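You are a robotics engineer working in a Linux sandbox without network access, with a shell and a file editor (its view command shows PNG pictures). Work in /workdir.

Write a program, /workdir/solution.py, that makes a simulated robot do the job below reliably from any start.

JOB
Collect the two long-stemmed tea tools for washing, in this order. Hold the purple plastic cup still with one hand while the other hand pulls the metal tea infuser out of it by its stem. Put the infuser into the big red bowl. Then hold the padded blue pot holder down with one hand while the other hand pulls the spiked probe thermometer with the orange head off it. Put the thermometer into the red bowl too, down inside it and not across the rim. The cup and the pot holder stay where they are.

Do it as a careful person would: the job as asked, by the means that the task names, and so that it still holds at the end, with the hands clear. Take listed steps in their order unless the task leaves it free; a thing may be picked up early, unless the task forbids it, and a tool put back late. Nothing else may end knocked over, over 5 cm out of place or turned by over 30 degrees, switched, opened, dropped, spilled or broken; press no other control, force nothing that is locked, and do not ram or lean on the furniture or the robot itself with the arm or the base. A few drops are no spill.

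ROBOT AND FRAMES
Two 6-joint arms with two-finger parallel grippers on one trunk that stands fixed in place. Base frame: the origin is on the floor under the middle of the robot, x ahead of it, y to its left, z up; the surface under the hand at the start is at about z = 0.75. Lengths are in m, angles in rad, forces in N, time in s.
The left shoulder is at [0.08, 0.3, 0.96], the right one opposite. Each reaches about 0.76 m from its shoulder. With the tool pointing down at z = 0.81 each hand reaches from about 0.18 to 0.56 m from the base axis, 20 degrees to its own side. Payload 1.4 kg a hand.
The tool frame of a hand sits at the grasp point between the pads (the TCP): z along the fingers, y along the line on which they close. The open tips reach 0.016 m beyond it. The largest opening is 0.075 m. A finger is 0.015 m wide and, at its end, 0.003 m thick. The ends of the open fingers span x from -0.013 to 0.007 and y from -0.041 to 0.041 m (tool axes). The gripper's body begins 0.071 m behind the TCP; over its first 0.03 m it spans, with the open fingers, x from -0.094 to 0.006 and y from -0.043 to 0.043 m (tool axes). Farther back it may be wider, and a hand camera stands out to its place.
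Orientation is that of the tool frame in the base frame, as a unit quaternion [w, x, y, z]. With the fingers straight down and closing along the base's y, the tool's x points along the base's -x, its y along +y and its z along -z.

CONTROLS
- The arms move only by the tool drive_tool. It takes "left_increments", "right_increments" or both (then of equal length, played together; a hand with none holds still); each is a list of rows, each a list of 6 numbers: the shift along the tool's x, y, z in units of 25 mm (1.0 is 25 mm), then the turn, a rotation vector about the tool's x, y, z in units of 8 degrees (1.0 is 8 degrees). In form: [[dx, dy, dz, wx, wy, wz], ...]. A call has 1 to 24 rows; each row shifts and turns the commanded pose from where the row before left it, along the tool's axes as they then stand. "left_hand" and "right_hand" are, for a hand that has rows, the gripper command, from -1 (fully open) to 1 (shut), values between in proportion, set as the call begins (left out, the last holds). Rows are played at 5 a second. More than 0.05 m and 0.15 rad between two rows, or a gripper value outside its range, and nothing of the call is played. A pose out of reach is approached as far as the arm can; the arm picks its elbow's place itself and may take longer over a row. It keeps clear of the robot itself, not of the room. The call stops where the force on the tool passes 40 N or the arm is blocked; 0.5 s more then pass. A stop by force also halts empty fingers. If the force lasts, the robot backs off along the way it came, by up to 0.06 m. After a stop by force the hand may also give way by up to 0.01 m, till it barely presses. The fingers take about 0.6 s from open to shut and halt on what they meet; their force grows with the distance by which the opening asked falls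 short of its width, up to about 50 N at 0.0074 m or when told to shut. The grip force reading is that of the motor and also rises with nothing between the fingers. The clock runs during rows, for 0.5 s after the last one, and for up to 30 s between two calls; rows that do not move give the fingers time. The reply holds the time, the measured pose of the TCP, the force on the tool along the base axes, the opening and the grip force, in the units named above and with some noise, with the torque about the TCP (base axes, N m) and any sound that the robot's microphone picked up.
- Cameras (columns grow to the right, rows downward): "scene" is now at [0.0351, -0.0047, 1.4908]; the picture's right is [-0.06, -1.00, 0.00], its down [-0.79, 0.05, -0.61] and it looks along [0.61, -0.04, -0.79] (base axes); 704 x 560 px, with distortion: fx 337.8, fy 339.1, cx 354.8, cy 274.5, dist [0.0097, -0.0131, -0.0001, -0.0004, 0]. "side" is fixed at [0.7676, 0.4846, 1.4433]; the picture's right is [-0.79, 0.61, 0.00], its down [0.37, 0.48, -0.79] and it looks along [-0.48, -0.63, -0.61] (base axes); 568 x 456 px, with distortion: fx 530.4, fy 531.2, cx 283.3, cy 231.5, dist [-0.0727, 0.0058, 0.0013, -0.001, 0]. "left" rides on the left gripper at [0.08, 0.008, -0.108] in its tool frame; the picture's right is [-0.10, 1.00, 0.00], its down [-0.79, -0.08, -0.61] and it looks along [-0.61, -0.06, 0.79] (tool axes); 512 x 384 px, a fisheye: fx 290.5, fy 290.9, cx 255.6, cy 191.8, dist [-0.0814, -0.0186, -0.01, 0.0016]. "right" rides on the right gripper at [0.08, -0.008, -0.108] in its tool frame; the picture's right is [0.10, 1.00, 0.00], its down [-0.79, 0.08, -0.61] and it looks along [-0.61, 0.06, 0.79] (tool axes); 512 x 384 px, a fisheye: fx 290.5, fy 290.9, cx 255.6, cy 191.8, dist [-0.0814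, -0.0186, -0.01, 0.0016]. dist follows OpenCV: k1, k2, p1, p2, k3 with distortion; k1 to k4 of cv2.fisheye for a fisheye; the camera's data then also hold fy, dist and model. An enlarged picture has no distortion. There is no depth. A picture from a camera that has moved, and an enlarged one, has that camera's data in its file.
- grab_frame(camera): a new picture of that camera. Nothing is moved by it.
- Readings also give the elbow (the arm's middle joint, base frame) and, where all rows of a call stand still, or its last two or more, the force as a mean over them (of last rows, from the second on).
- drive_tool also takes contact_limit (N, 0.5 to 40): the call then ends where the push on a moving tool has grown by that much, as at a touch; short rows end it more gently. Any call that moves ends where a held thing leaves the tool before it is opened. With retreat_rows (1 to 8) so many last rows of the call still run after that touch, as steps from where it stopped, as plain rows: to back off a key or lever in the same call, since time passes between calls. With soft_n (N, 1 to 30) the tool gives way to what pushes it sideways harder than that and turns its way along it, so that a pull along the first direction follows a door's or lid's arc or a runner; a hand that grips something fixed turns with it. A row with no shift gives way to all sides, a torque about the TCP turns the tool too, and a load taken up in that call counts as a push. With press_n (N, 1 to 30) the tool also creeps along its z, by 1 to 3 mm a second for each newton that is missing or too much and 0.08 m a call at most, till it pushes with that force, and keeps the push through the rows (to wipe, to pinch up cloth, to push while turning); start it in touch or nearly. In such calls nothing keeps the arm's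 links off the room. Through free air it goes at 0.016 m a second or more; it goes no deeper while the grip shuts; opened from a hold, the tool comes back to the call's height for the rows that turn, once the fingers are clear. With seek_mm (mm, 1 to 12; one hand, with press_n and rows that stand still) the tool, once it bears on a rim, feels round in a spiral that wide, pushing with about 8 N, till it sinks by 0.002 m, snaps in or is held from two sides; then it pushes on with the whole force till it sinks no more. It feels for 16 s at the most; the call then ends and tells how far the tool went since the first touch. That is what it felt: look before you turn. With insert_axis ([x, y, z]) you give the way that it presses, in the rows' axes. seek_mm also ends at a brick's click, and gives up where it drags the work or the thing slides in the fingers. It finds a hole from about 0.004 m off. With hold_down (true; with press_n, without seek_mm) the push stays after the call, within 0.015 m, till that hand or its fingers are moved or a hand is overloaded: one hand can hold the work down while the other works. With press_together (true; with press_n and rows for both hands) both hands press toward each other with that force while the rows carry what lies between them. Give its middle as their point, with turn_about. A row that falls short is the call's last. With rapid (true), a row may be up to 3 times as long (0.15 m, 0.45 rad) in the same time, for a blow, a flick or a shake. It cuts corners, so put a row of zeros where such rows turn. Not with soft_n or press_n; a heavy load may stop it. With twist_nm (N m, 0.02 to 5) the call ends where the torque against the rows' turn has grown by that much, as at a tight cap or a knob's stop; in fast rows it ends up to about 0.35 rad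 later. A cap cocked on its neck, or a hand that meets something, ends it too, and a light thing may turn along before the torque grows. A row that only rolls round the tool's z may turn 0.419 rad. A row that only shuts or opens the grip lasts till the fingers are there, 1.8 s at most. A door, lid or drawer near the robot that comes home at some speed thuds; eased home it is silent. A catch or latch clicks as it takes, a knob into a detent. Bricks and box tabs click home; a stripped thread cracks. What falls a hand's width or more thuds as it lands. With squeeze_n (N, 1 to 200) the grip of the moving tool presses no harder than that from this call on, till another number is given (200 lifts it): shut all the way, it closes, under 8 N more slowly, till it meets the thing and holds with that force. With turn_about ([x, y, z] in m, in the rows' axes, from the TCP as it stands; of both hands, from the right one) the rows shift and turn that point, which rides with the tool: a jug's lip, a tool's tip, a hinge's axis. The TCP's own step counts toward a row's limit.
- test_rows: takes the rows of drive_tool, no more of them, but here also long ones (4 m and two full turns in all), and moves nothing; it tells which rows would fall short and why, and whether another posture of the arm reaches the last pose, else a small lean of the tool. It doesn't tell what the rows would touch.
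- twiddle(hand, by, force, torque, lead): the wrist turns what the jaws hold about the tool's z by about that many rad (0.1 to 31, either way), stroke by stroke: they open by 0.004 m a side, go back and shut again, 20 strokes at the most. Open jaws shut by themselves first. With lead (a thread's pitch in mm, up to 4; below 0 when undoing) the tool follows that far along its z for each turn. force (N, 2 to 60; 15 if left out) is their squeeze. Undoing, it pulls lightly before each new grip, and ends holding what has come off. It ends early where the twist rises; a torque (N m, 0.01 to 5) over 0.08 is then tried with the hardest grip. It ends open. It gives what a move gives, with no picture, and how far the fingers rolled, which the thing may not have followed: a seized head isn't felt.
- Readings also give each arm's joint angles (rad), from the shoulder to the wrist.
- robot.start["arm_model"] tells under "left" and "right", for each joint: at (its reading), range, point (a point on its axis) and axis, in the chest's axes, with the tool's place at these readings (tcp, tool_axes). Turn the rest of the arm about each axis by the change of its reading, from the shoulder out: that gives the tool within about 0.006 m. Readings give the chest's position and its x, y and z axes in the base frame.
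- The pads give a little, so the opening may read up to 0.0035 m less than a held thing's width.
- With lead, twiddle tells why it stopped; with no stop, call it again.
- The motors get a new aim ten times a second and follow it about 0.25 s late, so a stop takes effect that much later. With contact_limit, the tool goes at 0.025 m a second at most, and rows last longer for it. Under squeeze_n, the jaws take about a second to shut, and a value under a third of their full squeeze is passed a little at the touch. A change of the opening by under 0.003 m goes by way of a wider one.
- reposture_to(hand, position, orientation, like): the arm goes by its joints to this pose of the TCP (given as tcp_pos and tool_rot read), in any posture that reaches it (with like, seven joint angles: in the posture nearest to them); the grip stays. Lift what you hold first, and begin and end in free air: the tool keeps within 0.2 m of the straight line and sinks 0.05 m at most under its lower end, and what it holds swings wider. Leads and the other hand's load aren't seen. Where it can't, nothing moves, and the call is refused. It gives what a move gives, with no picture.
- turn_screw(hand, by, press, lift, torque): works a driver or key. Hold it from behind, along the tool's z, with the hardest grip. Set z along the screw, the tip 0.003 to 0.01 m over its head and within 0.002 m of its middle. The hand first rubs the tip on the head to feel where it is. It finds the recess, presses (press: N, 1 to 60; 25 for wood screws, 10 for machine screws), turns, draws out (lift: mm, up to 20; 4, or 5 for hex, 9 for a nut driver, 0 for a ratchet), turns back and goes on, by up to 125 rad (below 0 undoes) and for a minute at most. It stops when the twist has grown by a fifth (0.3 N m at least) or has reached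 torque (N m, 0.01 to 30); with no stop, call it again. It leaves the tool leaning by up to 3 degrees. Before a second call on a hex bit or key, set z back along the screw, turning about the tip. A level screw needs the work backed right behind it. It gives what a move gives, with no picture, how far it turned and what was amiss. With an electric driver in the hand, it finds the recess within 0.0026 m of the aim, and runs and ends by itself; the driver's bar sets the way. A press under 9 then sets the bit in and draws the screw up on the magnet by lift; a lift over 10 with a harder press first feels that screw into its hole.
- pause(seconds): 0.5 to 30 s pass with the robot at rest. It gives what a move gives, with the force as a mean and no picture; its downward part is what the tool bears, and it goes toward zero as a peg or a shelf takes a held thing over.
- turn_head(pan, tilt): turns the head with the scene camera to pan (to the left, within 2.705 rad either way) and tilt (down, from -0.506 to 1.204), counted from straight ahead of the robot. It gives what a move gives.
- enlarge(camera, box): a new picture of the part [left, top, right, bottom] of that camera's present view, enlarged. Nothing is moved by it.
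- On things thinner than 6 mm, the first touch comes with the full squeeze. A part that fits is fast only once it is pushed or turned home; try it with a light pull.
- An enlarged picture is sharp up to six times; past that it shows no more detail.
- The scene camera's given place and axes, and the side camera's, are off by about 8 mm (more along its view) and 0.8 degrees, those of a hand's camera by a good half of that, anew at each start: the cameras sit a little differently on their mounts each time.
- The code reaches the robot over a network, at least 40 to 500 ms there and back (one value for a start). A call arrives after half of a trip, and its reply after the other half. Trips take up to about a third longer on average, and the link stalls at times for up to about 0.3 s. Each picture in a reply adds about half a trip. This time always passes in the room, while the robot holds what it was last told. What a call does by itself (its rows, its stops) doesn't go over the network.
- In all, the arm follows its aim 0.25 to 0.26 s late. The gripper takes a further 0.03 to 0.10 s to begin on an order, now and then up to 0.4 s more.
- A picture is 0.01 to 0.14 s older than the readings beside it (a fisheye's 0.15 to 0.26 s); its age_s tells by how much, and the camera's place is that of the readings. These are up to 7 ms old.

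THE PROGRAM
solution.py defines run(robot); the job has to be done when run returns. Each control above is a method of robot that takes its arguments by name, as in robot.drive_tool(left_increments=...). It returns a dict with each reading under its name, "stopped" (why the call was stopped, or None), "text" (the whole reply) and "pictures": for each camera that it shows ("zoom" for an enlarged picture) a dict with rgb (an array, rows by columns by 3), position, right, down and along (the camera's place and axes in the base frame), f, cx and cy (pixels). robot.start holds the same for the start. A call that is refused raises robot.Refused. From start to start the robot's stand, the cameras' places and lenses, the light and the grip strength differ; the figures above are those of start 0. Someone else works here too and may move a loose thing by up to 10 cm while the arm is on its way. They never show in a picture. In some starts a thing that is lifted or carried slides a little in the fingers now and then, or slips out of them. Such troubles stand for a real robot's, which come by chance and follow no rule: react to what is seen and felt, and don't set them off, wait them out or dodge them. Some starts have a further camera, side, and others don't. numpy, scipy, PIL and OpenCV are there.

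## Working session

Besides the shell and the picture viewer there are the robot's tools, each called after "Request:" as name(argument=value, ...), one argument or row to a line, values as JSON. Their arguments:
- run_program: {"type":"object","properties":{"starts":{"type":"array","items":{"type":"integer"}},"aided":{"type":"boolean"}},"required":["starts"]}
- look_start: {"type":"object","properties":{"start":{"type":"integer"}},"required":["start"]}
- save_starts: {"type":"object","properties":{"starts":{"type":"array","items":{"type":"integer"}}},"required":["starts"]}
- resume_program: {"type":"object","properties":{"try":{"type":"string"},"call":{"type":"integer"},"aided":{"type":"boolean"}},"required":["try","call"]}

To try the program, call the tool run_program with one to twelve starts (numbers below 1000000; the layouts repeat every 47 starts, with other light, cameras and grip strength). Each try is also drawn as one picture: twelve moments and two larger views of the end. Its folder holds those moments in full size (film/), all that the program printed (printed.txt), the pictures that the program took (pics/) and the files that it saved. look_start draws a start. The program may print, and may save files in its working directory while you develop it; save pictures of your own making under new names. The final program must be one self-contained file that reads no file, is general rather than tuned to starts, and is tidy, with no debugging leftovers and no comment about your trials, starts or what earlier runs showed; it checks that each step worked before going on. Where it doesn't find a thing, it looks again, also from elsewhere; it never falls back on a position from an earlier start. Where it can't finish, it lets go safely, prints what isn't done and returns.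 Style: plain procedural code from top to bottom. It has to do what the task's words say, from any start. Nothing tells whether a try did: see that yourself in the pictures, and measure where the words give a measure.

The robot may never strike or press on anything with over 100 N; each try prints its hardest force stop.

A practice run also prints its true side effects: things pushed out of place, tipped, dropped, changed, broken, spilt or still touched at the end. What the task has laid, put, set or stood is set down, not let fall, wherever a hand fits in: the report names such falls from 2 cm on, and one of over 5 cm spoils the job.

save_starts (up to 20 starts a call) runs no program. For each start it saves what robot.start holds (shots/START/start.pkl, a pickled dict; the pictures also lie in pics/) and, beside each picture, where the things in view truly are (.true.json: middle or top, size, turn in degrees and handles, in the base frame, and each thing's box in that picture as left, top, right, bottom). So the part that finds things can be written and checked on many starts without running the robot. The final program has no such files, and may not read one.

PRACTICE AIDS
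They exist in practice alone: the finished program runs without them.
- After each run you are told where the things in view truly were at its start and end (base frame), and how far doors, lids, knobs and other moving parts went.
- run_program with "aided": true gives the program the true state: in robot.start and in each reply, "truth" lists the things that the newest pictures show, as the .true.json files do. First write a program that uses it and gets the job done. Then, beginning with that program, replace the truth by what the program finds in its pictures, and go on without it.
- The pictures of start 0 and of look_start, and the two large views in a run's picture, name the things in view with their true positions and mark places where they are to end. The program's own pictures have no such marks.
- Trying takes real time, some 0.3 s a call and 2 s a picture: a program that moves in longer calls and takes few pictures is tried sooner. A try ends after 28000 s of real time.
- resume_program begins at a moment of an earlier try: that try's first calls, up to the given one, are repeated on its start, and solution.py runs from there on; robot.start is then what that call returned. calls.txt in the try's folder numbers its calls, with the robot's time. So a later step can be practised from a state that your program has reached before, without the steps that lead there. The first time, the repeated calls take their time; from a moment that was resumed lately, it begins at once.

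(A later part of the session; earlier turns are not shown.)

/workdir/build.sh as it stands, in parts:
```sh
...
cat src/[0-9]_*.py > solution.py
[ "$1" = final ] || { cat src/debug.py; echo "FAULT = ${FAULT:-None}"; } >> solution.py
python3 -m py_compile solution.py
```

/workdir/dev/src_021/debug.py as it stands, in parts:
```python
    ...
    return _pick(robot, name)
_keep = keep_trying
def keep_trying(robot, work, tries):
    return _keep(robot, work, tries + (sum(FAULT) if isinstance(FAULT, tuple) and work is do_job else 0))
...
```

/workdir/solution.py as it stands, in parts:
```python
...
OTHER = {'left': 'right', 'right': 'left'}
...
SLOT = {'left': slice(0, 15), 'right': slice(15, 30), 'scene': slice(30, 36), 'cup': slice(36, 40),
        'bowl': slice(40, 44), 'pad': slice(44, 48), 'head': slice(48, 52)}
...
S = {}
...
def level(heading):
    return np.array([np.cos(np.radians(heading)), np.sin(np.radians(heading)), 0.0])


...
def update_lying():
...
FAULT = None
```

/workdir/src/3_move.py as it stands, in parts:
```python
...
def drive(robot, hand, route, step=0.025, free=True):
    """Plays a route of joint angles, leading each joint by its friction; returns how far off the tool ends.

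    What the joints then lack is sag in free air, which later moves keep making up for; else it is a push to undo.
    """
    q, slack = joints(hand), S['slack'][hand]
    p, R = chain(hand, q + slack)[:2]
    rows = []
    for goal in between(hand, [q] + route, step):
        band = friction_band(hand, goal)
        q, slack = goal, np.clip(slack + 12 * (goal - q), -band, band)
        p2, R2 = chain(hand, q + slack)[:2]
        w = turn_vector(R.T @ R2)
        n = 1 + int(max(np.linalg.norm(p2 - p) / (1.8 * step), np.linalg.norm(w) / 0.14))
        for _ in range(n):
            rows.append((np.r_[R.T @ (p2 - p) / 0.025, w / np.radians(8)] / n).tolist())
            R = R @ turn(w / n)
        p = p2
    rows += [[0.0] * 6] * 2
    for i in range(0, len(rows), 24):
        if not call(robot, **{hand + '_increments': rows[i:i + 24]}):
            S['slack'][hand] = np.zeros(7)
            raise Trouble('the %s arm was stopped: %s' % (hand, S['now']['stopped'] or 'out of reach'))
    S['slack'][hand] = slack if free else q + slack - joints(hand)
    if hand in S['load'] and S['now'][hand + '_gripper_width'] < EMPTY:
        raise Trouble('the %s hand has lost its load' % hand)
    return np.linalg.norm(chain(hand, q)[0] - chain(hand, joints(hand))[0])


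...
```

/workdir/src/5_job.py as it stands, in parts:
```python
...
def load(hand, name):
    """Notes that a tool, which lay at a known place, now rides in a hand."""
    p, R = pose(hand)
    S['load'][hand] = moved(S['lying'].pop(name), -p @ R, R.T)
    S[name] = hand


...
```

View /workdir/dev/m.png

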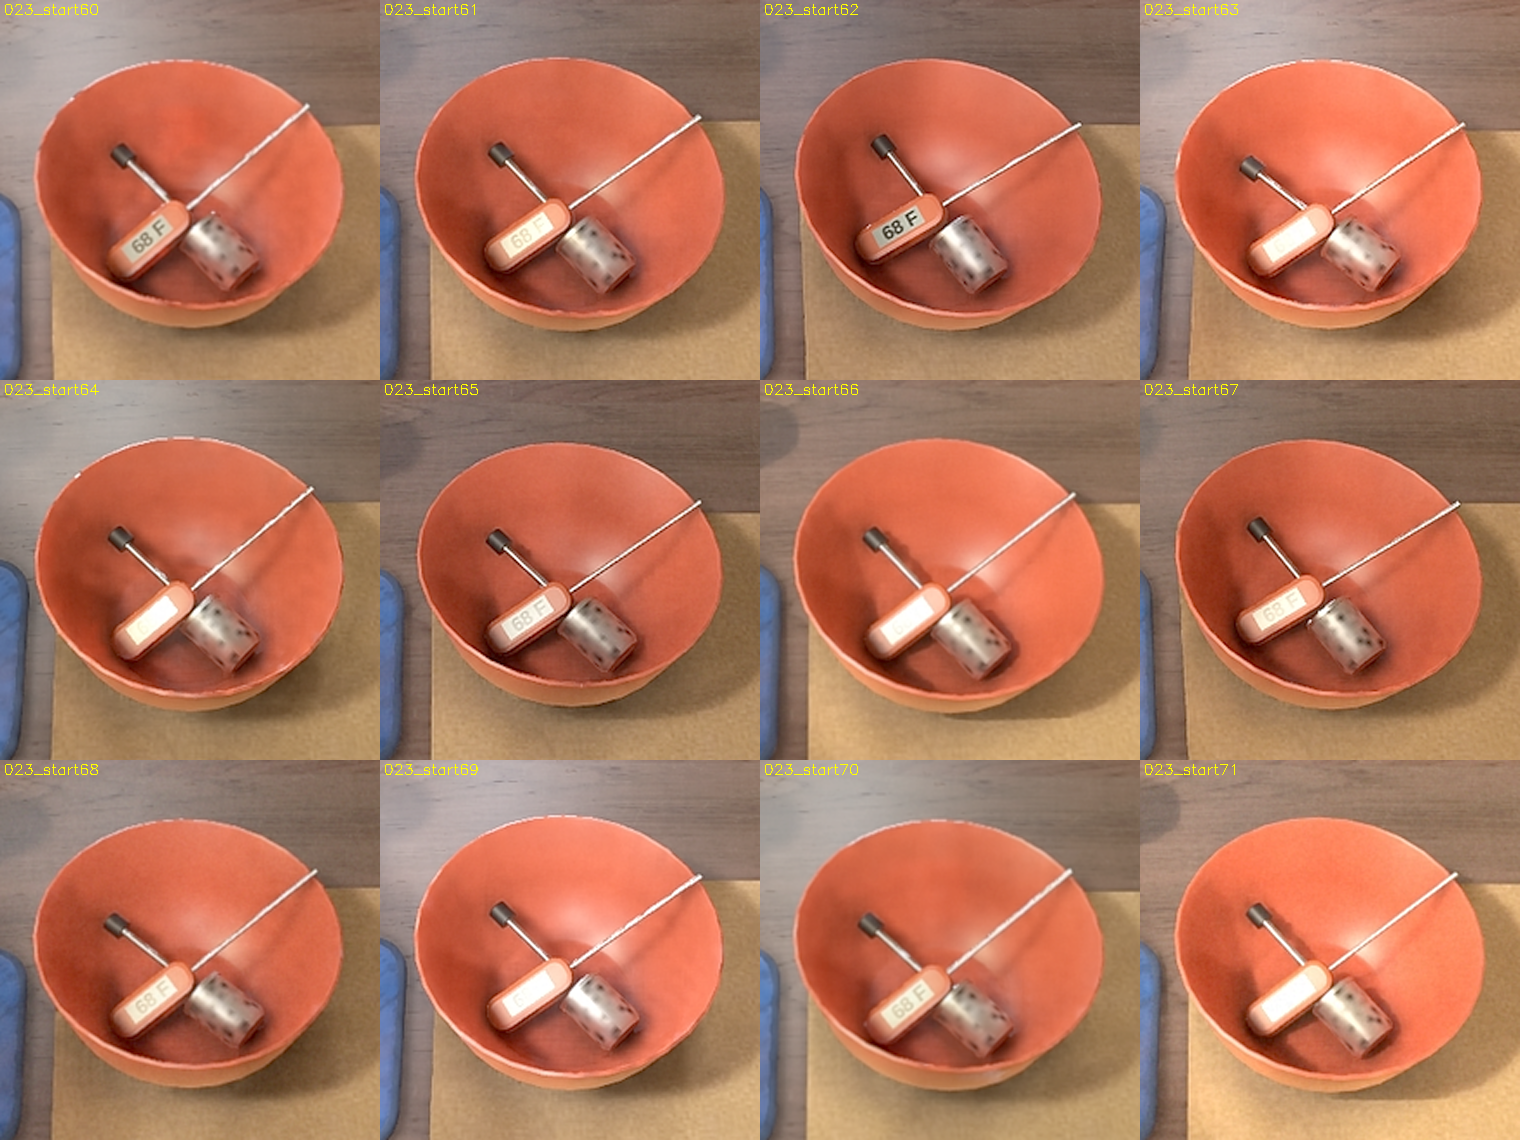

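View /workdir/runs/023_start64/film.png

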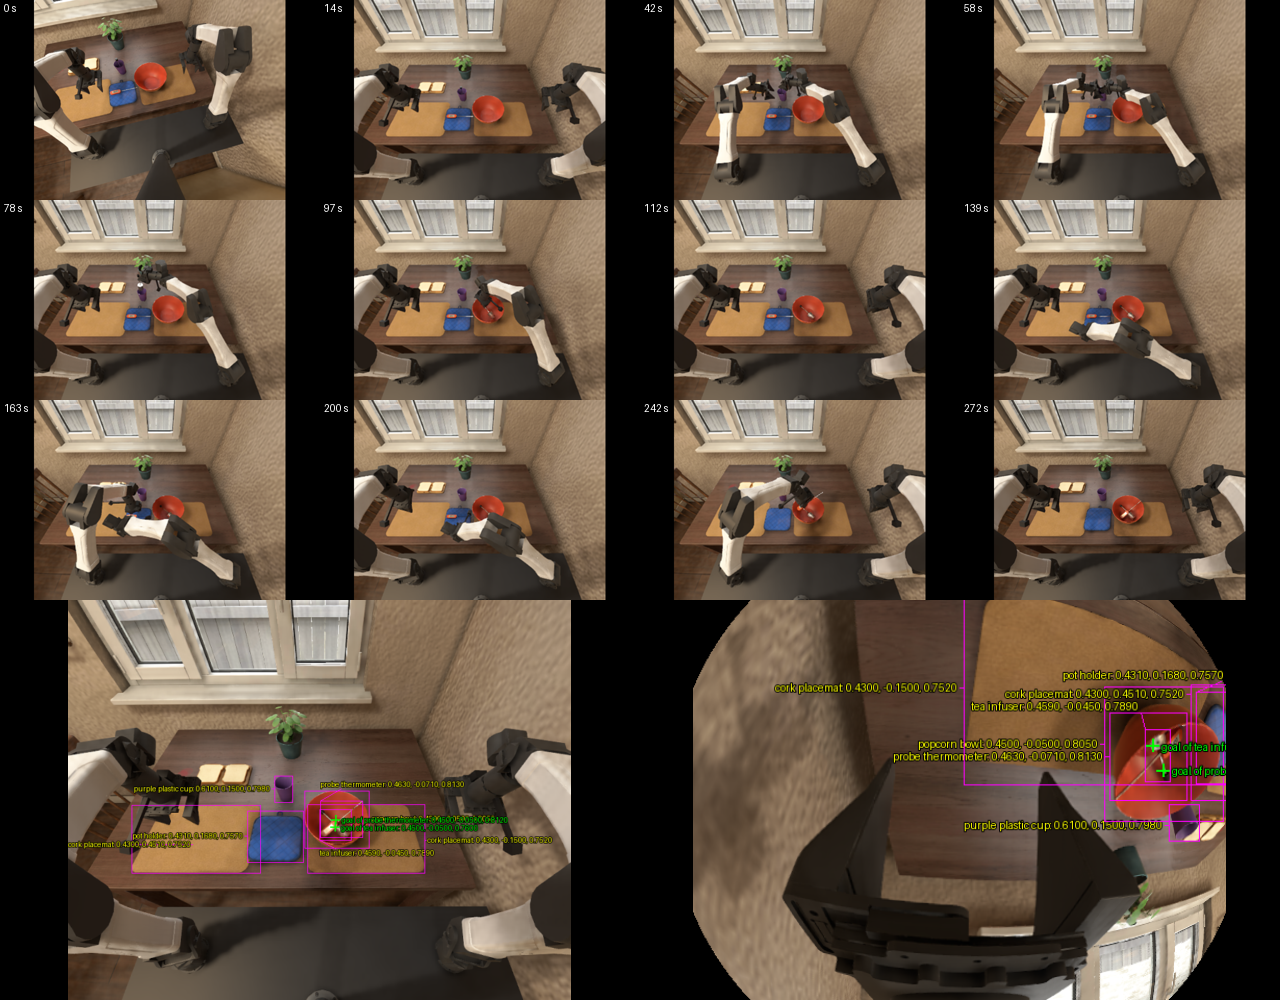

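```bash
cd /workdir && grep -A14 "plan_press" runs/023_start64/printed.txt | cut -c1-200 | head -50; cat dev/pics.py; for s in 60 61 63 69; do grep -B2 -A3 "grip left 0.02" runs/023_start$s/printed.txt | cut -c1-170; done
```

```text
plan_press [ -0.007   0.062  21.202  57.323 -89.542] 0.29
   [56] right dtcp [-2.0, -3.0, -4.0] {'cup': [0, 0, 0], 'pad': [0, 0, 0], 'head': [-1, 1, 1]} [(24, {'cup': 0.4, 'pad': 0.3, 'head': 0.4})] 1 
   [57] scene dtcp  {'cup': [0, 0, 0], 'bowl': [0, 0, 0], 'pad': [0, 0, 0]} [(9, {'cup': 0.3, 'bowl': 0.5, 'pad': 0.1})] 1 
   [58-58] straight right [0.347 0.167 0.784] err [ 0.7 -0.4 -0.6] [0.2 0.2 0.2] room 0.030 gap 0.108
   [59] contact move [11.9 13.7 26.5] [0.0, 4.0, 7.1]
press [-0.0001  0.0001 -0.0004] [0.0, 4.0, 7.1]
   [62] left dtcp [-0.0, -2.0, -0.0] {'cup': [-1, 0, 0], 'bowl': [0, 0, 0], 'head': [0, 0, 0]} [(13, {'cup': 0.6, 'bowl': 0.3, 'head': 0.3})] 1 
   [64] left dtcp [0.0, -0.0, -0.0] {'cup': [0, 0, 0], 'bowl': [0, 0, 0], 'head': [0, 0, 0]} [(10, {'cup': 0.4, 'bowl': 0.4, 'head': 0.3})] 1 
   [65-65] straight left [0.432 0.209 0.782] err [ 1.5 -0.9  0.7] [ 0.1 -0.  -0. ] room 0.030 gap 0.034
   [66] grip left 0.0272 True
   [67] left dtcp [-0.0, 0.0, 1.0] {'head': [1, 0, 0]} [(2, {'head': 0.2})] 1 
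   [68] STOPPED stopped in row 10 (left hand): the held thing left the tool; the commanded pose is now the measured one
Trouble: the left arm was stopped: stopped in row 10 (left hand): the held thing left the tool; the commanded pose is now the measured one
STEP clear_hands [] at call 68 bowl left t 157.7
   [69] grip left 0.0003 False
--
plan_press [  -0.039    0.062   17.122   58.817 -135.371] 0.31
   [80] right dtcp [0.0, -2.0, 0.0] {'bowl': [0, 0, 0], 'pad': [0, 0, 0], 'head': [0, 1, 0]} [(14, {'bowl': 0.4, 'pad': 0.2, 'head': 0.3})] 1 
   [81] scene dtcp  {'cup': [0, 0, 0], 'bowl': [0, 0, 0], 'pad': [0, 0, 0]} [(20, {'cup': 0.3, 'bowl': 0.4, 'pad': 0.2})] 1 
   [82-82] straight right [0.36  0.123 0.788] err [ 3.2 -2.8  0.3] [-0.1 -0.3 -0.4] room 0.030 gap 0.146
   [83] contact move [10.  14.6 23.2] [-0.8, -2.5, 5.9]
press [-0.0031  0.0004 -0.0034] [-0.8, -2.5, 5.9]
   [86] left dtcp [0.0, 0.0, -1.0] {'cup': [-1, 0, 0], 'bowl': [0, 0, 0], 'head': [0, -1, 1]} [(10, {'cup': 0.6, 'bowl': 0.2, 'head': 0.3})] 1 
   [88] left dtcp [0.0, -0.0, -0.0] {'cup': [0, 0, 0], 'head': [0, 0, 0]} [(5, {'cup': 0.4, 'head': 0.2})] 1 
   [89-89] straight left [0.43  0.209 0.781] err [ 2.  -1.  -0.2] [ 0.1 -0.5  0.1] room 0.030 gap 0.037
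   [90] grip left 0.0272 True
   [91] left dtcp [-0.0, 0.0, 0.0] {'head': [0, 0, 0]} [(1, {'head': 0.2})] 1 
   [92-92] straight left [0.43  0.216 0.831] err [-2.4  0.2 -0.2] [0.  0.4 0.2] room 0.030 gap 0.043
STEP lay_in_bowl ['thermometer'] at call 95 bowl left t 234.0
lay [-62.094  22.38    0.     -1.731] 0.67
   [97] left dtcp [1.0, 2.0, -2.0] {'bowl': [0, 0, 0]} [(4, {'bowl': 0.3})] 1 
import pickle,sys,numpy as np,cv2
from PIL import Image
ims=[]
for a in sys.argv[2:]:
    run,calls=a.split(':');st,log=pickle.load(open(f'/workdir/runs/{run}/log.pkl','rb'))[:2]
    for c in calls.split(','):
        p=list(log[int(c)-1][2]['pictures'].values())[-1];im=(255*(p['rgb']/255.)**0.65).astype(np.uint8)
        k=min(512/im.shape[1],384/im.shape[0]);im=cv2.resize(im,None,fx=k,fy=k,interpolation=cv2.INTER_AREA);o=np.zeros((384,512,3),np.uint8);o[:im.shape[0],:im.shape[1]]=im
        cv2.putText(o,run+':'+c,(3,14),0,0.5,(255,255,0),1);ims.append(o)
c=int(sys.argv[1]);ims+=[ims[0]*0]*(-len(ims)%c)
Image.fromarray(np.vstack([np.hstack(ims[i:i+c]) for i in range(0,len(ims),c)])).save('/workdir/dev/m.png')
   [63] left dtcp [-0.0, -1.0, -0.0] {'cup': [-1, 0, 0], 'bowl': [0, 0, 0], 'head': [0, 0, 0]} [(43, {'cup': 0.4, 'bowl': 0.5, 'head': 0.2})] 4 [(41, {'cup': 0.4, 'bowl':
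   [64-64] straight left [0.483 0.158 0.782] err [ 1.3 -0.  -0. ] [-0.1  0.1  0. ] room 0.030 gap 0.036
   [65] grip left 0.0274 True
   [66] left dtcp [-0.0, 0.0, 0.0] {'head': [0, 0, 0]} [(1, {'head': 0.2})] 1 
   [67-67] straight left [0.483 0.164 0.832] err [-2.1  1.4  0.1] [-0.2  0.7  0.2] room 0.030 gap 0.055
STEP lay_in_bowl ['thermometer'] at call 70 bowl left t 171.6
   [63] left dtcp [-0.0, 0.0, -1.0] {'cup': [-1, 0, 0], 'bowl': [0, 0, 0], 'head': [0, 0, 0]} [(52, {'cup': 0.4, 'bowl': 1.1, 'head': 0.2})] 4 [(50, {'cup': 0.4, 'bowl': 
   [64-65] straight left [0.433 0.158 0.781] err [0.1 0.9 0.6] [ 0.   0.3 -0. ] room 0.030 gap 0.037
   [66] grip left 0.0274 True
   [67] left dtcp [-0.0, -0.0, -0.0] {'head': [0, 1, 0]} [(2, {'head': 0.3})] 1 
   [68-68] straight left [0.434 0.165 0.831] err [-1.7  1.2 -2.4] [-0.1  0.2 -0.1] room 0.030 gap 0.056
STEP lay_in_bowl ['thermometer'] at call 71 bowl left t 159.0
   [64] left dtcp [-0.0, -0.0, -0.0] {'cup': [-1, 0, 0], 'bowl': [0, 0, 0], 'head': [0, 0, 0]} [(13, {'cup': 0.5, 'bowl': 0.4, 'head': 0.3})] 1 
   [65-65] straight left [0.483 0.206 0.781] err [ 0.7  0.1 -0.2] [0.3 0.1 0.1] room 0.030 gap 0.038
   [66] grip left 0.0273 True
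   [67] left dtcp [-0.0, 0.0, -1.0] {'head': [-1, 0, 0]} [(1, {'head': 0.3})] 1 
   [68-68] straight left [0.482 0.213 0.831] err [-1.1  0.1 -2.9] [-0.1  0.5 -0.1] room 0.030 gap 0.049
STEP lay_in_bowl ['thermometer'] at call 71 bowl left t 170.0
   [62] left dtcp [-1.0, 0.0, -0.0] {'cup': [-1, 0, 0], 'bowl': [0, 0, 0], 'head': [0, 0, 0]} [(30, {'cup': 0.4, 'bowl': 0.5, 'head': 0.3})] 1 
   [63-63] straight left [0.431 0.206 0.78 ] err [-1.9  1.  -0.9] [ 0.2  0.5 -0.1] room 0.030 gap 0.034
   [64] grip left 0.0274 True
   [65] left dtcp [0.0, 0.0, -0.0] {'head': [0, 0, 0]} [(2, {'head': 0.3})] 1 
   [66-66] straight left [0.431 0.213 0.83 ] err [-0.8  0.8 -1.7] [0.4 0.4 0.4] room 0.030 gap 0.049
STEP lay_in_bowl ['thermometer'] at call 69 bowl left t 161.6
```

```bash
cd /workdir && python3 dev/pics.py 3 023_start64:67,91 021_start38:121 023_start63:67 023_start69:65 023_start61:67; python3 - <<'E'
import pickle
for run,c in (('023_start64',68),('023_start63',68),('023_start64',66)):
    st,log=pickle.load(open(f'/workdir/runs/{run}/log.pkl','rb'))[:2]
    n,k,r=log[c-1];print(run,c,len(k['left_increments']));print(r['text'][:900]);print()
E
```

```text
023_start64 68 12
t: 157.7
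left_tcp_pos: [0.426, 0.2162, 0.8169]
left_tool_rot: [0.043, 0.679, 0.73, -0.072]
left_ft_force: [-0.2, -0.3, 0.4]
left_ft_torque: [0.01, 0.03, 0.01]
left_gripper_width: 0.0003
left_grip_force: 0.1
left_joint angles: [0.26, 0.583, 0.0, 1.717, 0.834, 1.403, -1.237]
left_elbow: [0.22, 0.2571, 1.1801]
right_tcp_pos: [0.3455, 0.1828, 0.7896]
right_tool_rot: [-0.258, 0.789, -0.526, 0.185]
right_ft_force: [-0.2, 1.9, 0.3]
right_ft_torque: [0.02, -0.08, -0.02]
right_gripper_width: 0.0
right_grip_force: 0.1
right_joint angles: [1.227, 1.082, 0.0, 1.121, 0.485, 2.047, -0.85]
right_elbow: [0.1449, -0.062, 1.0839]
left joints allow a turn about the tool's z of: [0.698, -3.491]
chest position: [-0.0, 0.0001, 0.96]
chest axes: [[1.0, 0.0, 0.0], [0.0, 1.0, 0.0], [0.0, 0.0, 1.0]]
head pan, tilt: [-0.002, 0.918]
stopped in row 10 (left hand): the held thing left the tool; the commanded pose is 

023_start63 68 12
t: 157.0
left_tcp_pos: [0.4786, 0.2091, 0.8304]
left_tool_rot: [0.08, 0.699, 0.709, -0.044]
left_ft_force: [0.4, -0.6, -2.1]
left_mean force: [-0.8, -0.51, -3.09]
left_ft_torque: [0.0, -0.02, 0.03]
left_gripper_width: 0.0273
left_grip_force: 32.1
left_joint angles: [0.251, 0.661, 0.0, 1.529, 0.855, 1.414, -1.297]
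left_elbow: [0.2359, 0.255, 1.1681]
right_tcp_pos: [0.4047, 0.1312, 0.7737]
right_tool_rot: [-0.138, 0.928, -0.269, 0.219]
right_ft_force: [-0.4, -2.4, 5.7]
right_mean force: [-0.52, -1.46, 5.57]
right_ft_torque: [-0.01, 0.04, 0.05]
right_gripper_width: 0.0
right_grip_force: 13.1
right_joint angles: [1.08, 1.019, 0.0, 1.316, 0.422, 1.937, -1.569]
right_elbow: [0.1748, -0.0839, 1.098]
left joints allow a turn about the tool's z of: [0.698, -3.491]
chest position: [-0.0, 0.0001, 0.9599]
chest axes: [[1.0, 0.0, 0.0001], [0.0, 1.0, 0.0], [-0.0001, 0.0, 1.0]]
head pan, tilt: [0.0, 0.

023_start64 66 7
t: 154.7
left_tcp_pos: [0.4268, 0.2097, 0.7811]
left_tool_rot: [0.046, 0.681, 0.727, -0.07]
left_ft_force: [0.2, 1.0, 0.4]
left_mean force: [0.74, 0.18, 1.51]
left_ft_torque: [-0.04, 0.05, 0.01]
left_gripper_width: 0.0272
left_grip_force: 27.4
left_joint angles: [0.276, 0.653, 0.0, 1.763, 0.709, 1.405, -1.227]
left_elbow: [0.234, 0.251, 1.17]
right_tcp_pos: [0.3431, 0.1819, 0.7859]
right_tool_rot: [-0.253, 0.792, -0.526, 0.178]
right_ft_force: [-0.3, 2.4, 7.4]
right_mean force: [-0.01, 2.6, 7.35]
right_ft_torque: [-0.01, 0.12, -0.01]
right_gripper_width: 0.0
right_grip_force: 0.1
right_joint angles: [1.225, 1.082, 0.0, 1.122, 0.49, 2.03, -0.848]
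right_elbow: [0.1462, -0.062, 1.0839]
left joints allow a turn about the tool's z of: [0.698, -3.491]
chest position: [-0.0001, 0.0001, 0.96]
chest axes: [[1.0, 0.0, 0.0001], [0.0, 1.0, 0.0001], [-0.0001, -0.0001, 1.0]]
head pan, tilt: [-0.002, 0
```

View /workdir/dev/m.png

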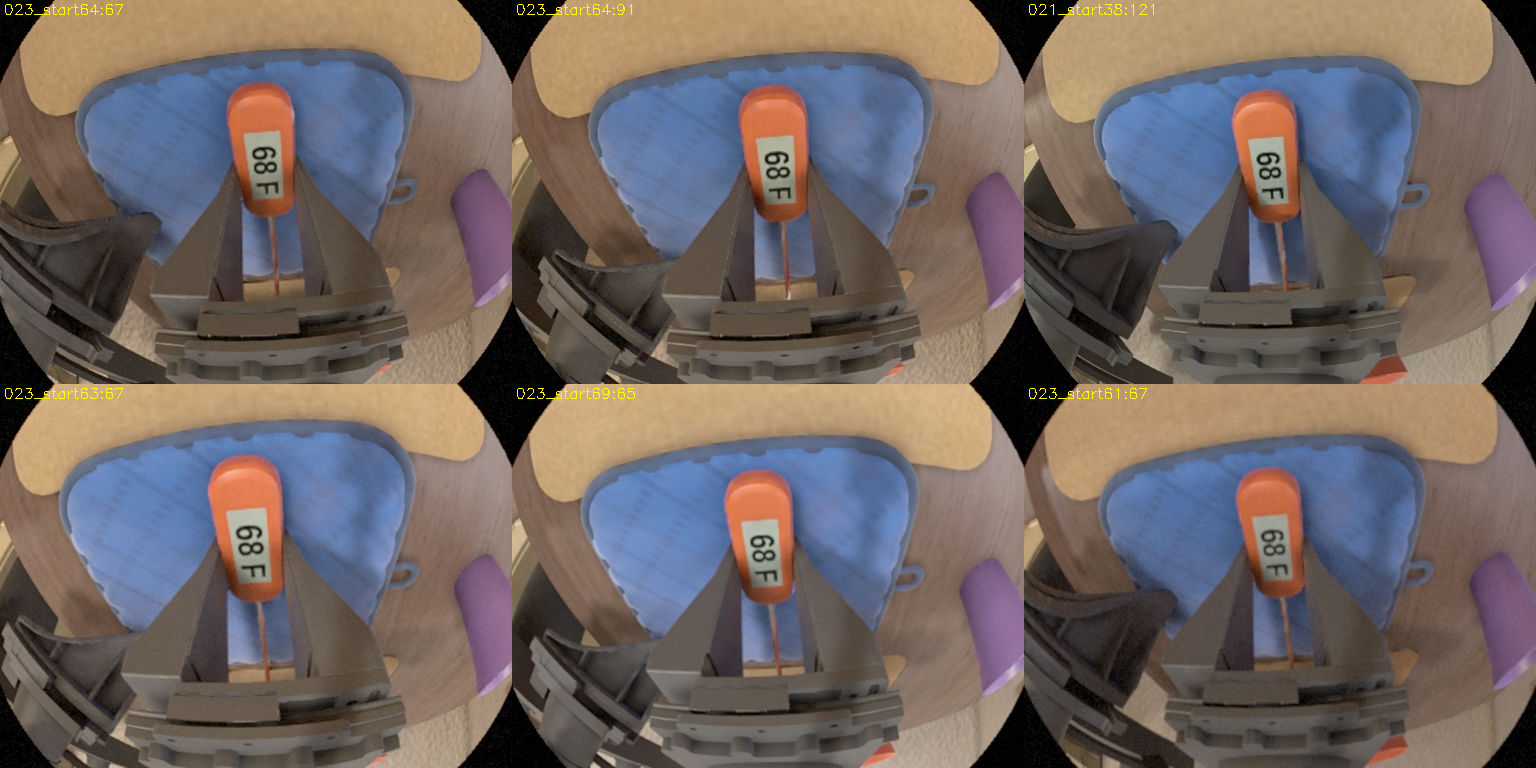

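```bash
cd /workdir && python3 - <<'E'
p='src/3_move.py';s=open(p).read()
old='''            S['slack'][hand] = np.zeros(7)
            raise'''
new='''            S['slack'].update({arm: np.zeros(7) for arm in (OTHER if S['now']['stopped'] else [hand])})
            raise'''
assert old in s
open(p,'w').write(s.replace(old,new))
p='src/debug.py';s=open(p).read()
s=s.replace('''_keep = keep_trying
''','''_shifted = set()
def _shifting(name, which):
    f = globals()[name]
    def g(robot, *a):
        key = (name,) + a
        if FAULT == 'shift' and key not in _shifted:
            _shifted.add(key)
            rng = np.random.default_rng(int(1e5 * abs(np.sum(robot.start['left_tcp_pos']))) + len(_shifted))
            d = rng.uniform(0.015, 0.1) * level(rng.uniform(0, 360))[:2]; names = which[int(rng.integers(len(which)))]
            for n in names: S['x'][SLOT[n]][:2] += d
            update_lying(); print('SHIFT', names, d.round(3))
        return f(robot, *a)
    globals()[name] = g
_shifting('pull_infuser', [['cup']]); _shifting('lay_in_bowl', [['bowl']]); _shifting('pick_up', [['head'], ['head', 'pad']])
_keep = keep_trying
''')
open(p,'w').write(s)
E
FAULT="'shift'" ./build.sh; tail -1 solution.py; python3 - <<'E'
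import pickle,glob
for f in sorted(glob.glob('/workdir/runs/02[0-3]*/log.pkl')):
    st,log=pickle.load(open(f,'rb'))[:2]
    for c,(n,k,r) in enumerate(log,1):
        if r.get('stopped'):print(f[14:28],c,r['stopped'][:150])
E
```

```text
FAULT = 'shift'
020_start33/lo 60 stopped in row 12 (left hand): the held thing left the tool; the commanded pose is now the measured one
020_start54/lo 129 stopped in row 14 (left hand): the held thing left the tool; the commanded pose is now the measured one
021_start38/lo 122 stopped in row 12 (left hand): the held thing left the tool; the commanded pose is now the measured one
022_start40/lo 67 stopped in row 11 (left hand): the held thing left the tool; the commanded pose is now the measured one
023_start64/lo 68 stopped in row 10 (left hand): the held thing left the tool; the commanded pose is now the measured one
```

Request:
run_program(
  starts=[60,61,62,63,64,65],
  aided=true,
)

```text
start 60: the program ran to its end; ended at 305 s after 123 calls; force stops 0; side effects: none; picture: runs/024_start60/film.png
truly, at the start (base frame, m): purple plastic cup middle [0.66, 0.1, 0.798], turned -90.0 degrees; tea infuser middle [0.66, 0.1, 0.824], turned -90.0 degrees; popcorn bowl top [0.5, -0.1, 0.76], turned -90.0 degrees; pot holder middle [0.48, 0.119, 0.758], turned -90.0 degrees; probe thermometer middle [0.48, 0.106, 0.77], turned -90.0 degrees; popcorn bowl middle [0.5, -0.1, 0.805], turned -90.0 degrees; cork placemat middle [0.48, -0.2, 0.752], turned -90.0 degrees; cork placemat middle [0.48, 0.4, 0.752], turned -90.0 degrees; slice of bread middle [0.779, 0.336, 0.771]; bread board middle [0.78, 0.395, 0.757], turned -90.0 degrees; slice of bread middle [0.779, 0.454, 0.771]
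truly, at the end (base frame, m): purple plastic cup middle [0.663, 0.1, 0.798], turned -91.0 degrees; tea infuser middle [0.51, -0.096, 0.789], turned -178.0 degrees; popcorn bowl top [0.5, -0.1, 0.76], turned -90.0 degrees; pot holder middle [0.48, 0.117, 0.757], turned -90.0 degrees; probe thermometer middle [0.511, -0.124, 0.815], turned -68.0 degrees; popcorn bowl middle [0.5, -0.1, 0.805], turned -90.0 degrees; cork placemat middle [0.48, 0.401, 0.752], turned -90.0 degrees; cork placemat middle [0.48, -0.2, 0.752], turned -90.0 degrees
 [ 0.491 -0.064  0.836] err [-1.9  1.2 -2. ] [0.2 0.1 0.1] room 0.030 gap 0.248
   [111] contact move [ 1.  -0.1 -0.2] [-5.9, 4.0, -0.5]
   [112] contact move [ 0.5  0.1 -0.4] [0.3, 0.1, 0.7]
   [113] contact move [ 0.  -0.   0.3] [0.4, -0.5, 1.3]
   [114] contact move [ 1.7 -0.7  1.4] [-8.0, 5.2, 1.7]
   [115] contact move [ 1.8 -4.1  5.2] [-0.2, 0.3, 2.0]
   [116] contact move [ 0.9 -0.7 -0.9] [0.9, 0.1, 0.8]
STEP find_tool ['thermometer'] at call 119 bowl unknown t 300.8
   [120] scene dtcp  {'cup': [0, 0, 0], 'bowl': [-1, 0, 0], 'pad': [0, 0, 0]} [(15, {'cup': 0.4, 'bowl': 0.6, 'pad': 0.1})] 1 
filling 24.8 46.3
STEP clear_hands [] at call 120 bowl bowl t 300.8
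   [121] scene dtcp  {'cup': [0, 0, 0], 'bowl': [0, 0, 0], 'pad': [0, 0, 0]} [(14, {'cup': 0.4, 'bowl': 0.6, 'pad': 0.1})] 1 
The infuser is in the bowl.
The thermometer is in the bowl.
cpu 76.958840849 est {'cup': [0.6648, 0.1019, 0.7516, -0.0957], 'bowl': [0.5051, -0.1002, 0.7526, 0.5065], 'pad': [0.4725, 0.1182, 0.747, 0.0101], 'head': [0.4818, 0.1636, 0.7621, 4.7151]}

start 61: the program ran to its end; ended at 246 s after 104 calls; force stops 0; side effects: none; picture: runs/024_start61/film.png
truly, at the start (base frame, m): purple plastic cup middle [0.61, 0.1, 0.798], turned -90.0 degrees; tea infuser middle [0.61, 0.1, 0.824], turned -90.0 degrees; popcorn bowl top [0.45, -0.1, 0.76], turned -90.0 degrees; pot holder middle [0.43, 0.119, 0.758], turned -90.0 degrees; probe thermometer middle [0.43, 0.106, 0.77], turned -90.0 degrees; popcorn bowl middle [0.45, -0.1, 0.805], turned -90.0 degrees; cork placemat middle [0.43, 0.4, 0.752], turned -90.0 degrees; cork placemat middle [0.43, -0.2, 0.752], turned -90.0 degrees; slice of bread middle [0.729, 0.336, 0.771]; bread board middle [0.73, 0.395, 0.757], turned -90.0 degrees; slice of bread middle [0.729, 0.454, 0.771]
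truly, at the end (base frame, m): purple plastic cup middle [0.612, 0.1, 0.798], turned -90.0 degrees; tea infuser middle [0.465, -0.1, 0.789], turned -94.0 degrees; popcorn bowl top [0.45, -0.1, 0.76], turned -90.0 degrees; pot holder middle [0.43, 0.119, 0.758], turned -90.0 degrees; probe thermometer middle [0.462, -0.12, 0.815], turned -65.0 degrees; popcorn bowl middle [0.45, -0.1, 0.805], turned -90.0 degrees; cork placemat middle [0.43, 0.4, 0.752], turned -90.0 degrees; cork placemat middle [0.43, -0.2, 0.752], turned -90.0 degrees
ight left [ 0.437 -0.062  0.836] err [2.1 0.4 0.5] [ 0.  -0.2 -0. ] room 0.030 gap 0.247
   [92] contact move [-0.7 -0.7 -1.4] [1.8, 0.0, 1.3]
   [93] contact move [ 0.8 -0.   1.2] [0.0, 0.4, 1.4]
   [94] contact move [ 2.  -3.5  2.8] [1.5, 0.1, 2.8]
   [95] contact move [ 4.9 -4.1  4.5] [-1.7, 0.8, 1.6]
   [96] contact move [ 3.9 -6.1  9.6] [-2.7, 2.8, 2.5]
   [97] contact move [ 0.3 -0.5  0.2] [-1.8, 2.1, 0.6]
STEP find_tool ['thermometer'] at call 100 bowl unknown t 241.8
   [101] scene dtcp  {'cup': [0, 0, 0], 'bowl': [0, 0, 0], 'pad': [0, 0, 0]} [(22, {'cup': 0.7, 'bowl': 0.7, 'pad': 0.2})] 1 
filling 27.7 35.2
STEP clear_hands [] at call 101 bowl bowl t 241.8
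   [102] scene dtcp  {'cup': [0, 0, 0], 'bowl': [0, 0, 0], 'pad': [0, 0, 0]} [(21, {'cup': 0.7, 'bowl': 0.5, 'pad': 0.2})] 1 
The infuser is in the bowl.
The thermometer is in the bowl.
cpu 55.090275394 est {'cup': [0.614, 0.1016, 0.7519, -0.0884], 'bowl': [0.4533, -0.0985, 0.7532, 0.7568], 'pad': [0.421, 0.1208, 0.7502, -0.0099], 'head': [0.4328, 0.1643, 0.7617, 4.7139]}

start 62: the program ran to its end; ended at 261 s after 112 calls; force stops 0; side effects: none; picture: runs/024_start62/film.png
truly, at the start (base frame, m): purple plastic cup middle [0.61, 0.05, 0.798], turned -90.0 degrees; tea infuser middle [0.61, 0.05, 0.824], turned -90.0 degrees; popcorn bowl top [0.45, -0.15, 0.76], turned -90.0 degrees; pot holder middle [0.43, 0.069, 0.758], turned -90.0 degrees; probe thermometer middle [0.43, 0.056, 0.77], turned -90.0 degrees; popcorn bowl middle [0.45, -0.15, 0.805], turned -90.0 degrees; cork placemat middle [0.43, 0.35, 0.752], turned -90.0 degrees; cork placemat middle [0.43, -0.25, 0.752], turned -90.0 degrees; slice of bread middle [0.729, 0.286, 0.771]; bread board middle [0.73, 0.345, 0.757], turned -90.0 degrees; slice of bread middle [0.729, 0.404, 0.771]
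truly, at the end (base frame, m): purple plastic cup middle [0.612, 0.049, 0.798], turned -90.0 degrees; tea infuser middle [0.462, -0.148, 0.788], turned -95.0 degrees; popcorn bowl top [0.45, -0.15, 0.76], turned -90.0 degrees; pot holder middle [0.43, 0.068, 0.757], turned -90.0 degrees; probe thermometer middle [0.461, -0.174, 0.814], turned -69.0 degrees; popcorn bowl middle [0.45, -0.15, 0.805], turned -90.0 degrees; cork placemat middle [0.43, 0.351, 0.752], turned -90.0 degrees; cork placemat middle [0.43, -0.25, 0.752], turned -90.0 degrees
t left [ 0.439 -0.111  0.835] err [ 0.3 -1.2  2.2] [-0.1 -0.  -0. ] room 0.030 gap 0.200
   [99] contact move [ 0.4  0.6 -0.7] [-1.8, 0.2, 0.4]
   [100] contact move [-1.3  0.4 -0.8] [0.2, 0.0, 1.0]
   [101] contact move [1.1 0.4 0.9] [-2.0, 1.8, 2.4]
   [102] contact move [ 1.1 -3.5  3.2] [-0.2, 0.6, 0.6]
   [103] contact move [ 4.2 -4.5  5.5] [0.6, -1.5, 3.0]
   [104] contact move [ 0.2 -0.2 -0.1] [-0.7, 0.6, 0.8]
STEP find_tool ['thermometer'] at call 108 bowl unknown t 257.0
   [109] scene dtcp  {'cup': [0, 0, 0], 'bowl': [0, 0, 0], 'pad': [0, 0, 0]} [(18, {'cup': 0.7, 'bowl': 0.6, 'pad': 0.2})] 1 
filling 28.4 47.5
STEP clear_hands [] at call 109 bowl bowl t 257.0
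   [110] scene dtcp  {'cup': [0, 0, 0], 'bowl': [0, 0, 0], 'pad': [0, 0, 0]} [(18, {'cup': 0.6, 'bowl': 0.6, 'pad': 0.2})] 1 
The infuser is in the bowl.
The thermometer is in the bowl.
cpu 60.72875809 est {'cup': [0.6115, 0.05, 0.7522, 0.2081], 'bowl': [0.4522, -0.1486, 0.7521, 0.5392], 'pad': [0.421, 0.0691, 0.7491, 1.5658], 'head': [0.4318, 0.1133, 0.7613, 4.7113]}

start 63: the program ran to its end; ended at 290 s after 118 calls; force stops 0; side effects: none; picture: runs/024_start63/film.png
truly, at the start (base frame, m): purple plastic cup middle [0.66, 0.15, 0.798], turned -90.0 degrees; tea infuser middle [0.66, 0.15, 0.824], turned -90.0 degrees; popcorn bowl top [0.5, -0.05, 0.76], turned -90.0 degrees; pot holder middle [0.48, 0.169, 0.758], turned -90.0 degrees; probe thermometer middle [0.48, 0.156, 0.77], turned -90.0 degrees; popcorn bowl middle [0.5, -0.05, 0.805], turned -90.0 degrees; cork placemat middle [0.48, -0.15, 0.752], turned -90.0 degrees; cork placemat middle [0.48, 0.45, 0.752], turned -90.0 degrees; slice of bread middle [0.779, 0.386, 0.771]; bread board middle [0.78, 0.445, 0.757], turned -90.0 degrees; slice of bread middle [0.779, 0.504, 0.771]
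truly, at the end (base frame, m): purple plastic cup middle [0.661, 0.15, 0.798], turned -90.0 degrees; tea infuser middle [0.508, -0.044, 0.789], turned -51.0 degrees; popcorn bowl top [0.5, -0.05, 0.76], turned -90.0 degrees; pot holder middle [0.48, 0.168, 0.757], turned -90.0 degrees; probe thermometer middle [0.508, -0.073, 0.814], turned -68.0 degrees; popcorn bowl middle [0.5, -0.05, 0.805], turned -90.0 degrees; cork placemat middle [0.48, 0.451, 0.752], turned -90.0 degrees; cork placemat middle [0.48, -0.15, 0.752], turned -90.0 degrees
 -0.3] room 0.030 gap 0.284
   [105] contact move [ 0.  -0.1 -0.3] [-0.2, -0.1, 0.6]
   [106] contact move [1.2 1.1 0.9] [-0.4, 0.1, 2.2]
   [107] contact move [-0.8  0.   0.6] [-0.4, -0.4, 1.5]
   [108] contact move [ 1.4 -0.5  2.8] [-1.1, 0.9, 1.8]
   [109] contact move [ 3.4 -3.7  4.6] [-1.4, -0.4, 2.2]
   [110] contact move [ 5.9 -3.5  7.7] [-1.0, 0.6, 3.1]
   [111] contact move [ 0.5 -0.5  0. ] [0.3, -1.0, 1.5]
STEP find_tool ['thermometer'] at call 114 bowl unknown t 285.4
   [115] scene dtcp  {'cup': [0, 0, 0], 'bowl': [0, 0, 0], 'pad': [0, 0, 0]} [(15, {'cup': 0.5, 'bowl': 0.6, 'pad': 0.2})] 1 
filling 31.3 48.4
STEP clear_hands [] at call 115 bowl bowl t 285.4
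   [116] scene dtcp  {'cup': [0, 0, 0], 'bowl': [0, 0, 0], 'pad': [0, 0, 0]} [(15, {'cup': 0.4, 'bowl': 0.6, 'pad': 0.2})] 1 
The infuser is in the bowl.
The thermometer is in the bowl.
cpu 66.23107807 est {'cup': [0.6654, 0.151, 0.751, 0.1118], 'bowl': [0.5038, -0.0505, 0.7541, 0.7787], 'pad': [0.472, 0.1684, 0.7505, 1.5662], 'head': [0.4826, 0.2137, 0.7602, 4.7018]}

start 64: the program ran to its end; ended at 284 s after 115 calls; force stops 0; side effects: none; picture: runs/024_start64/film.png
truly, at the start (base frame, m): purple plastic cup middle [0.61, 0.15, 0.798], turned -90.0 degrees; tea infuser middle [0.61, 0.15, 0.824], turned -90.0 degrees; popcorn bowl top [0.45, -0.05, 0.76], turned -90.0 degrees; pot holder middle [0.43, 0.169, 0.758], turned -90.0 degrees; probe thermometer middle [0.43, 0.156, 0.77], turned -90.0 degrees; popcorn bowl middle [0.45, -0.05, 0.805], turned -90.0 degrees; cork placemat middle [0.43, 0.45, 0.752], turned -90.0 degrees; cork placemat middle [0.43, -0.15, 0.752], turned -90.0 degrees; slice of bread middle [0.729, 0.386, 0.771]; bread board middle [0.73, 0.445, 0.757], turned -90.0 degrees; slice of bread middle [0.729, 0.504, 0.771]
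truly, at the end (base frame, m): purple plastic cup middle [0.611, 0.15, 0.798], turned -90.0 degrees; tea infuser middle [0.461, -0.047, 0.789], turned -62.0 degrees; popcorn bowl top [0.45, -0.05, 0.76], turned -90.0 degrees; pot holder middle [0.43, 0.168, 0.757], turned -90.0 degrees; probe thermometer middle [0.462, -0.073, 0.814], turned -66.0 degrees; popcorn bowl middle [0.45, -0.05, 0.805], turned -90.0 degrees; cork placemat middle [0.43, 0.45, 0.752], turned -90.0 degrees; cork placemat middle [0.43, -0.15, 0.752], turned -90.0 degrees
t [ 0.437 -0.011  0.836] err [-1.5 -2.  -0.3] [-0.3  0.  -0.2] room 0.030 gap 0.282
   [103] contact move [ 0.6  1.  -0.4] [-0.4, -0.1, 0.6]
   [104] contact move [0.4 0.9 0.2] [0.2, 0.1, 1.0]
   [105] contact move [ 1.4 -0.6  1.4] [0.0, 0.3, 1.8]
   [106] contact move [ 3.3 -1.7  3.8] [-2.7, 0.8, 0.8]
   [107] contact move [ 4.  -4.7  6.4] [-0.1, 0.4, 2.5]
   [108] contact move [ 0.5 -0.4 -0.5] [-0.4, -0.8, 2.3]
STEP find_tool ['thermometer'] at call 111 bowl unknown t 279.6
   [112] scene dtcp  {'cup': [0, 0, 0], 'bowl': [0, 0, 0], 'pad': [0, 0, 0]} [(18, {'cup': 0.6, 'bowl': 0.8, 'pad': 0.2})] 1 
filling 25.8 43.8
STEP clear_hands [] at call 112 bowl bowl t 279.6
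   [113] scene dtcp  {'cup': [0, 0, 0], 'bowl': [0, 0, 0], 'pad': [0, 0, 0]} [(18, {'cup': 0.6, 'bowl': 0.8, 'pad': 0.2})] 1 
The infuser is in the bowl.
The thermometer is in the bowl.
cpu 64.248909314 est {'cup': [0.6132, 0.1533, 0.7497, -0.1424], 'bowl': [0.4531, -0.0482, 0.752, 0.8468], 'pad': [0.4187, 0.1696, 0.7507, 0.0026], 'head': [0.4307, 0.216, 0.7618, 4.7118]}

start 65: the program ran to its end; ended at 255 s after 105 calls; force stops 0; side effects: none; picture: runs/024_start65/film.png
truly, at the start (base frame, m): purple plastic cup middle [0.66, 0.1, 0.798], turned -90.0 degrees; tea infuser middle [0.66, 0.1, 0.824], turned -90.0 degrees; popcorn bowl top [0.5, -0.1, 0.76], turned -90.0 degrees; pot holder middle [0.48, 0.119, 0.758], turned -90.0 degrees; probe thermometer middle [0.48, 0.106, 0.77], turned -90.0 degrees; popcorn bowl middle [0.5, -0.1, 0.805], turned -90.0 degrees; cork placemat middle [0.48, -0.2, 0.752], turned -90.0 degrees; cork placemat middle [0.48, 0.4, 0.752], turned -90.0 degrees; slice of bread middle [0.779, 0.336, 0.771]; bread board middle [0.78, 0.395, 0.757], turned -90.0 degrees; slice of bread middle [0.779, 0.454, 0.771]
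truly, at the end (base frame, m): purple plastic cup middle [0.662, 0.1, 0.798], turned -90.0 degrees; tea infuser middle [0.511, -0.098, 0.789], turned -66.0 degrees; popcorn bowl top [0.5, -0.1, 0.76], turned -90.0 degrees; pot holder middle [0.48, 0.119, 0.757], turned -90.0 degrees; probe thermometer middle [0.513, -0.123, 0.814], turned -66.0 degrees; popcorn bowl middle [0.5, -0.1, 0.805], turned -90.0 degrees; cork placemat middle [0.48, 0.4, 0.752], turned -90.0 degrees; cork placemat middle [0.48, -0.2, 0.752], turned -90.0 degrees
 [0, 0, 0]} [(4, {'bowl': 0.4})] 1 
   [93-93] straight left [ 0.489 -0.061  0.839] err [-0.8  0.1 -0.6] [ 0.2  0.1 -0. ] room 0.030 gap 0.251
   [94] contact move [ 0.8  0.5 -0.4] [-0.8, -0.2, 0.7]
   [95] contact move [-0.3 -1.9 -1. ] [-3.2, 1.4, 1.9]
   [96] contact move [ 3.3 -1.8  2. ] [-0.4, -1.7, 1.5]
   [97] contact move [ 2.7 -4.5  5.8] [-1.8, 1.5, 1.0]
   [98] contact move [ 0.4 -0.1 -0.1] [-5.1, 3.8, 0.4]
STEP find_tool ['thermometer'] at call 101 bowl unknown t 250.8
   [102] scene dtcp  {'cup': [0, 0, 0], 'bowl': [0, 0, 0], 'pad': [0, 0, 0]} [(19, {'cup': 0.7, 'bowl': 0.8, 'pad': 0.2})] 1 
filling 29.0 49.0
STEP clear_hands [] at call 102 bowl bowl t 250.8
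   [103] scene dtcp  {'cup': [0, 0, 0], 'bowl': [0, 0, 0], 'pad': [0, 0, 0]} [(18, {'cup': 0.6, 'bowl': 0.7, 'pad': 0.1})] 1 
The infuser is in the bowl.
The thermometer is in the bowl.
cpu 57.778916537 est {'cup': [0.6628, 0.1021, 0.7514, 0.0323], 'bowl': [0.5038, -0.0982, 0.7525, 0.786], 'pad': [0.47, 0.1197, 0.7507, 0.0017], 'head': [0.4822, 0.1649, 0.7611, 4.721]}
```

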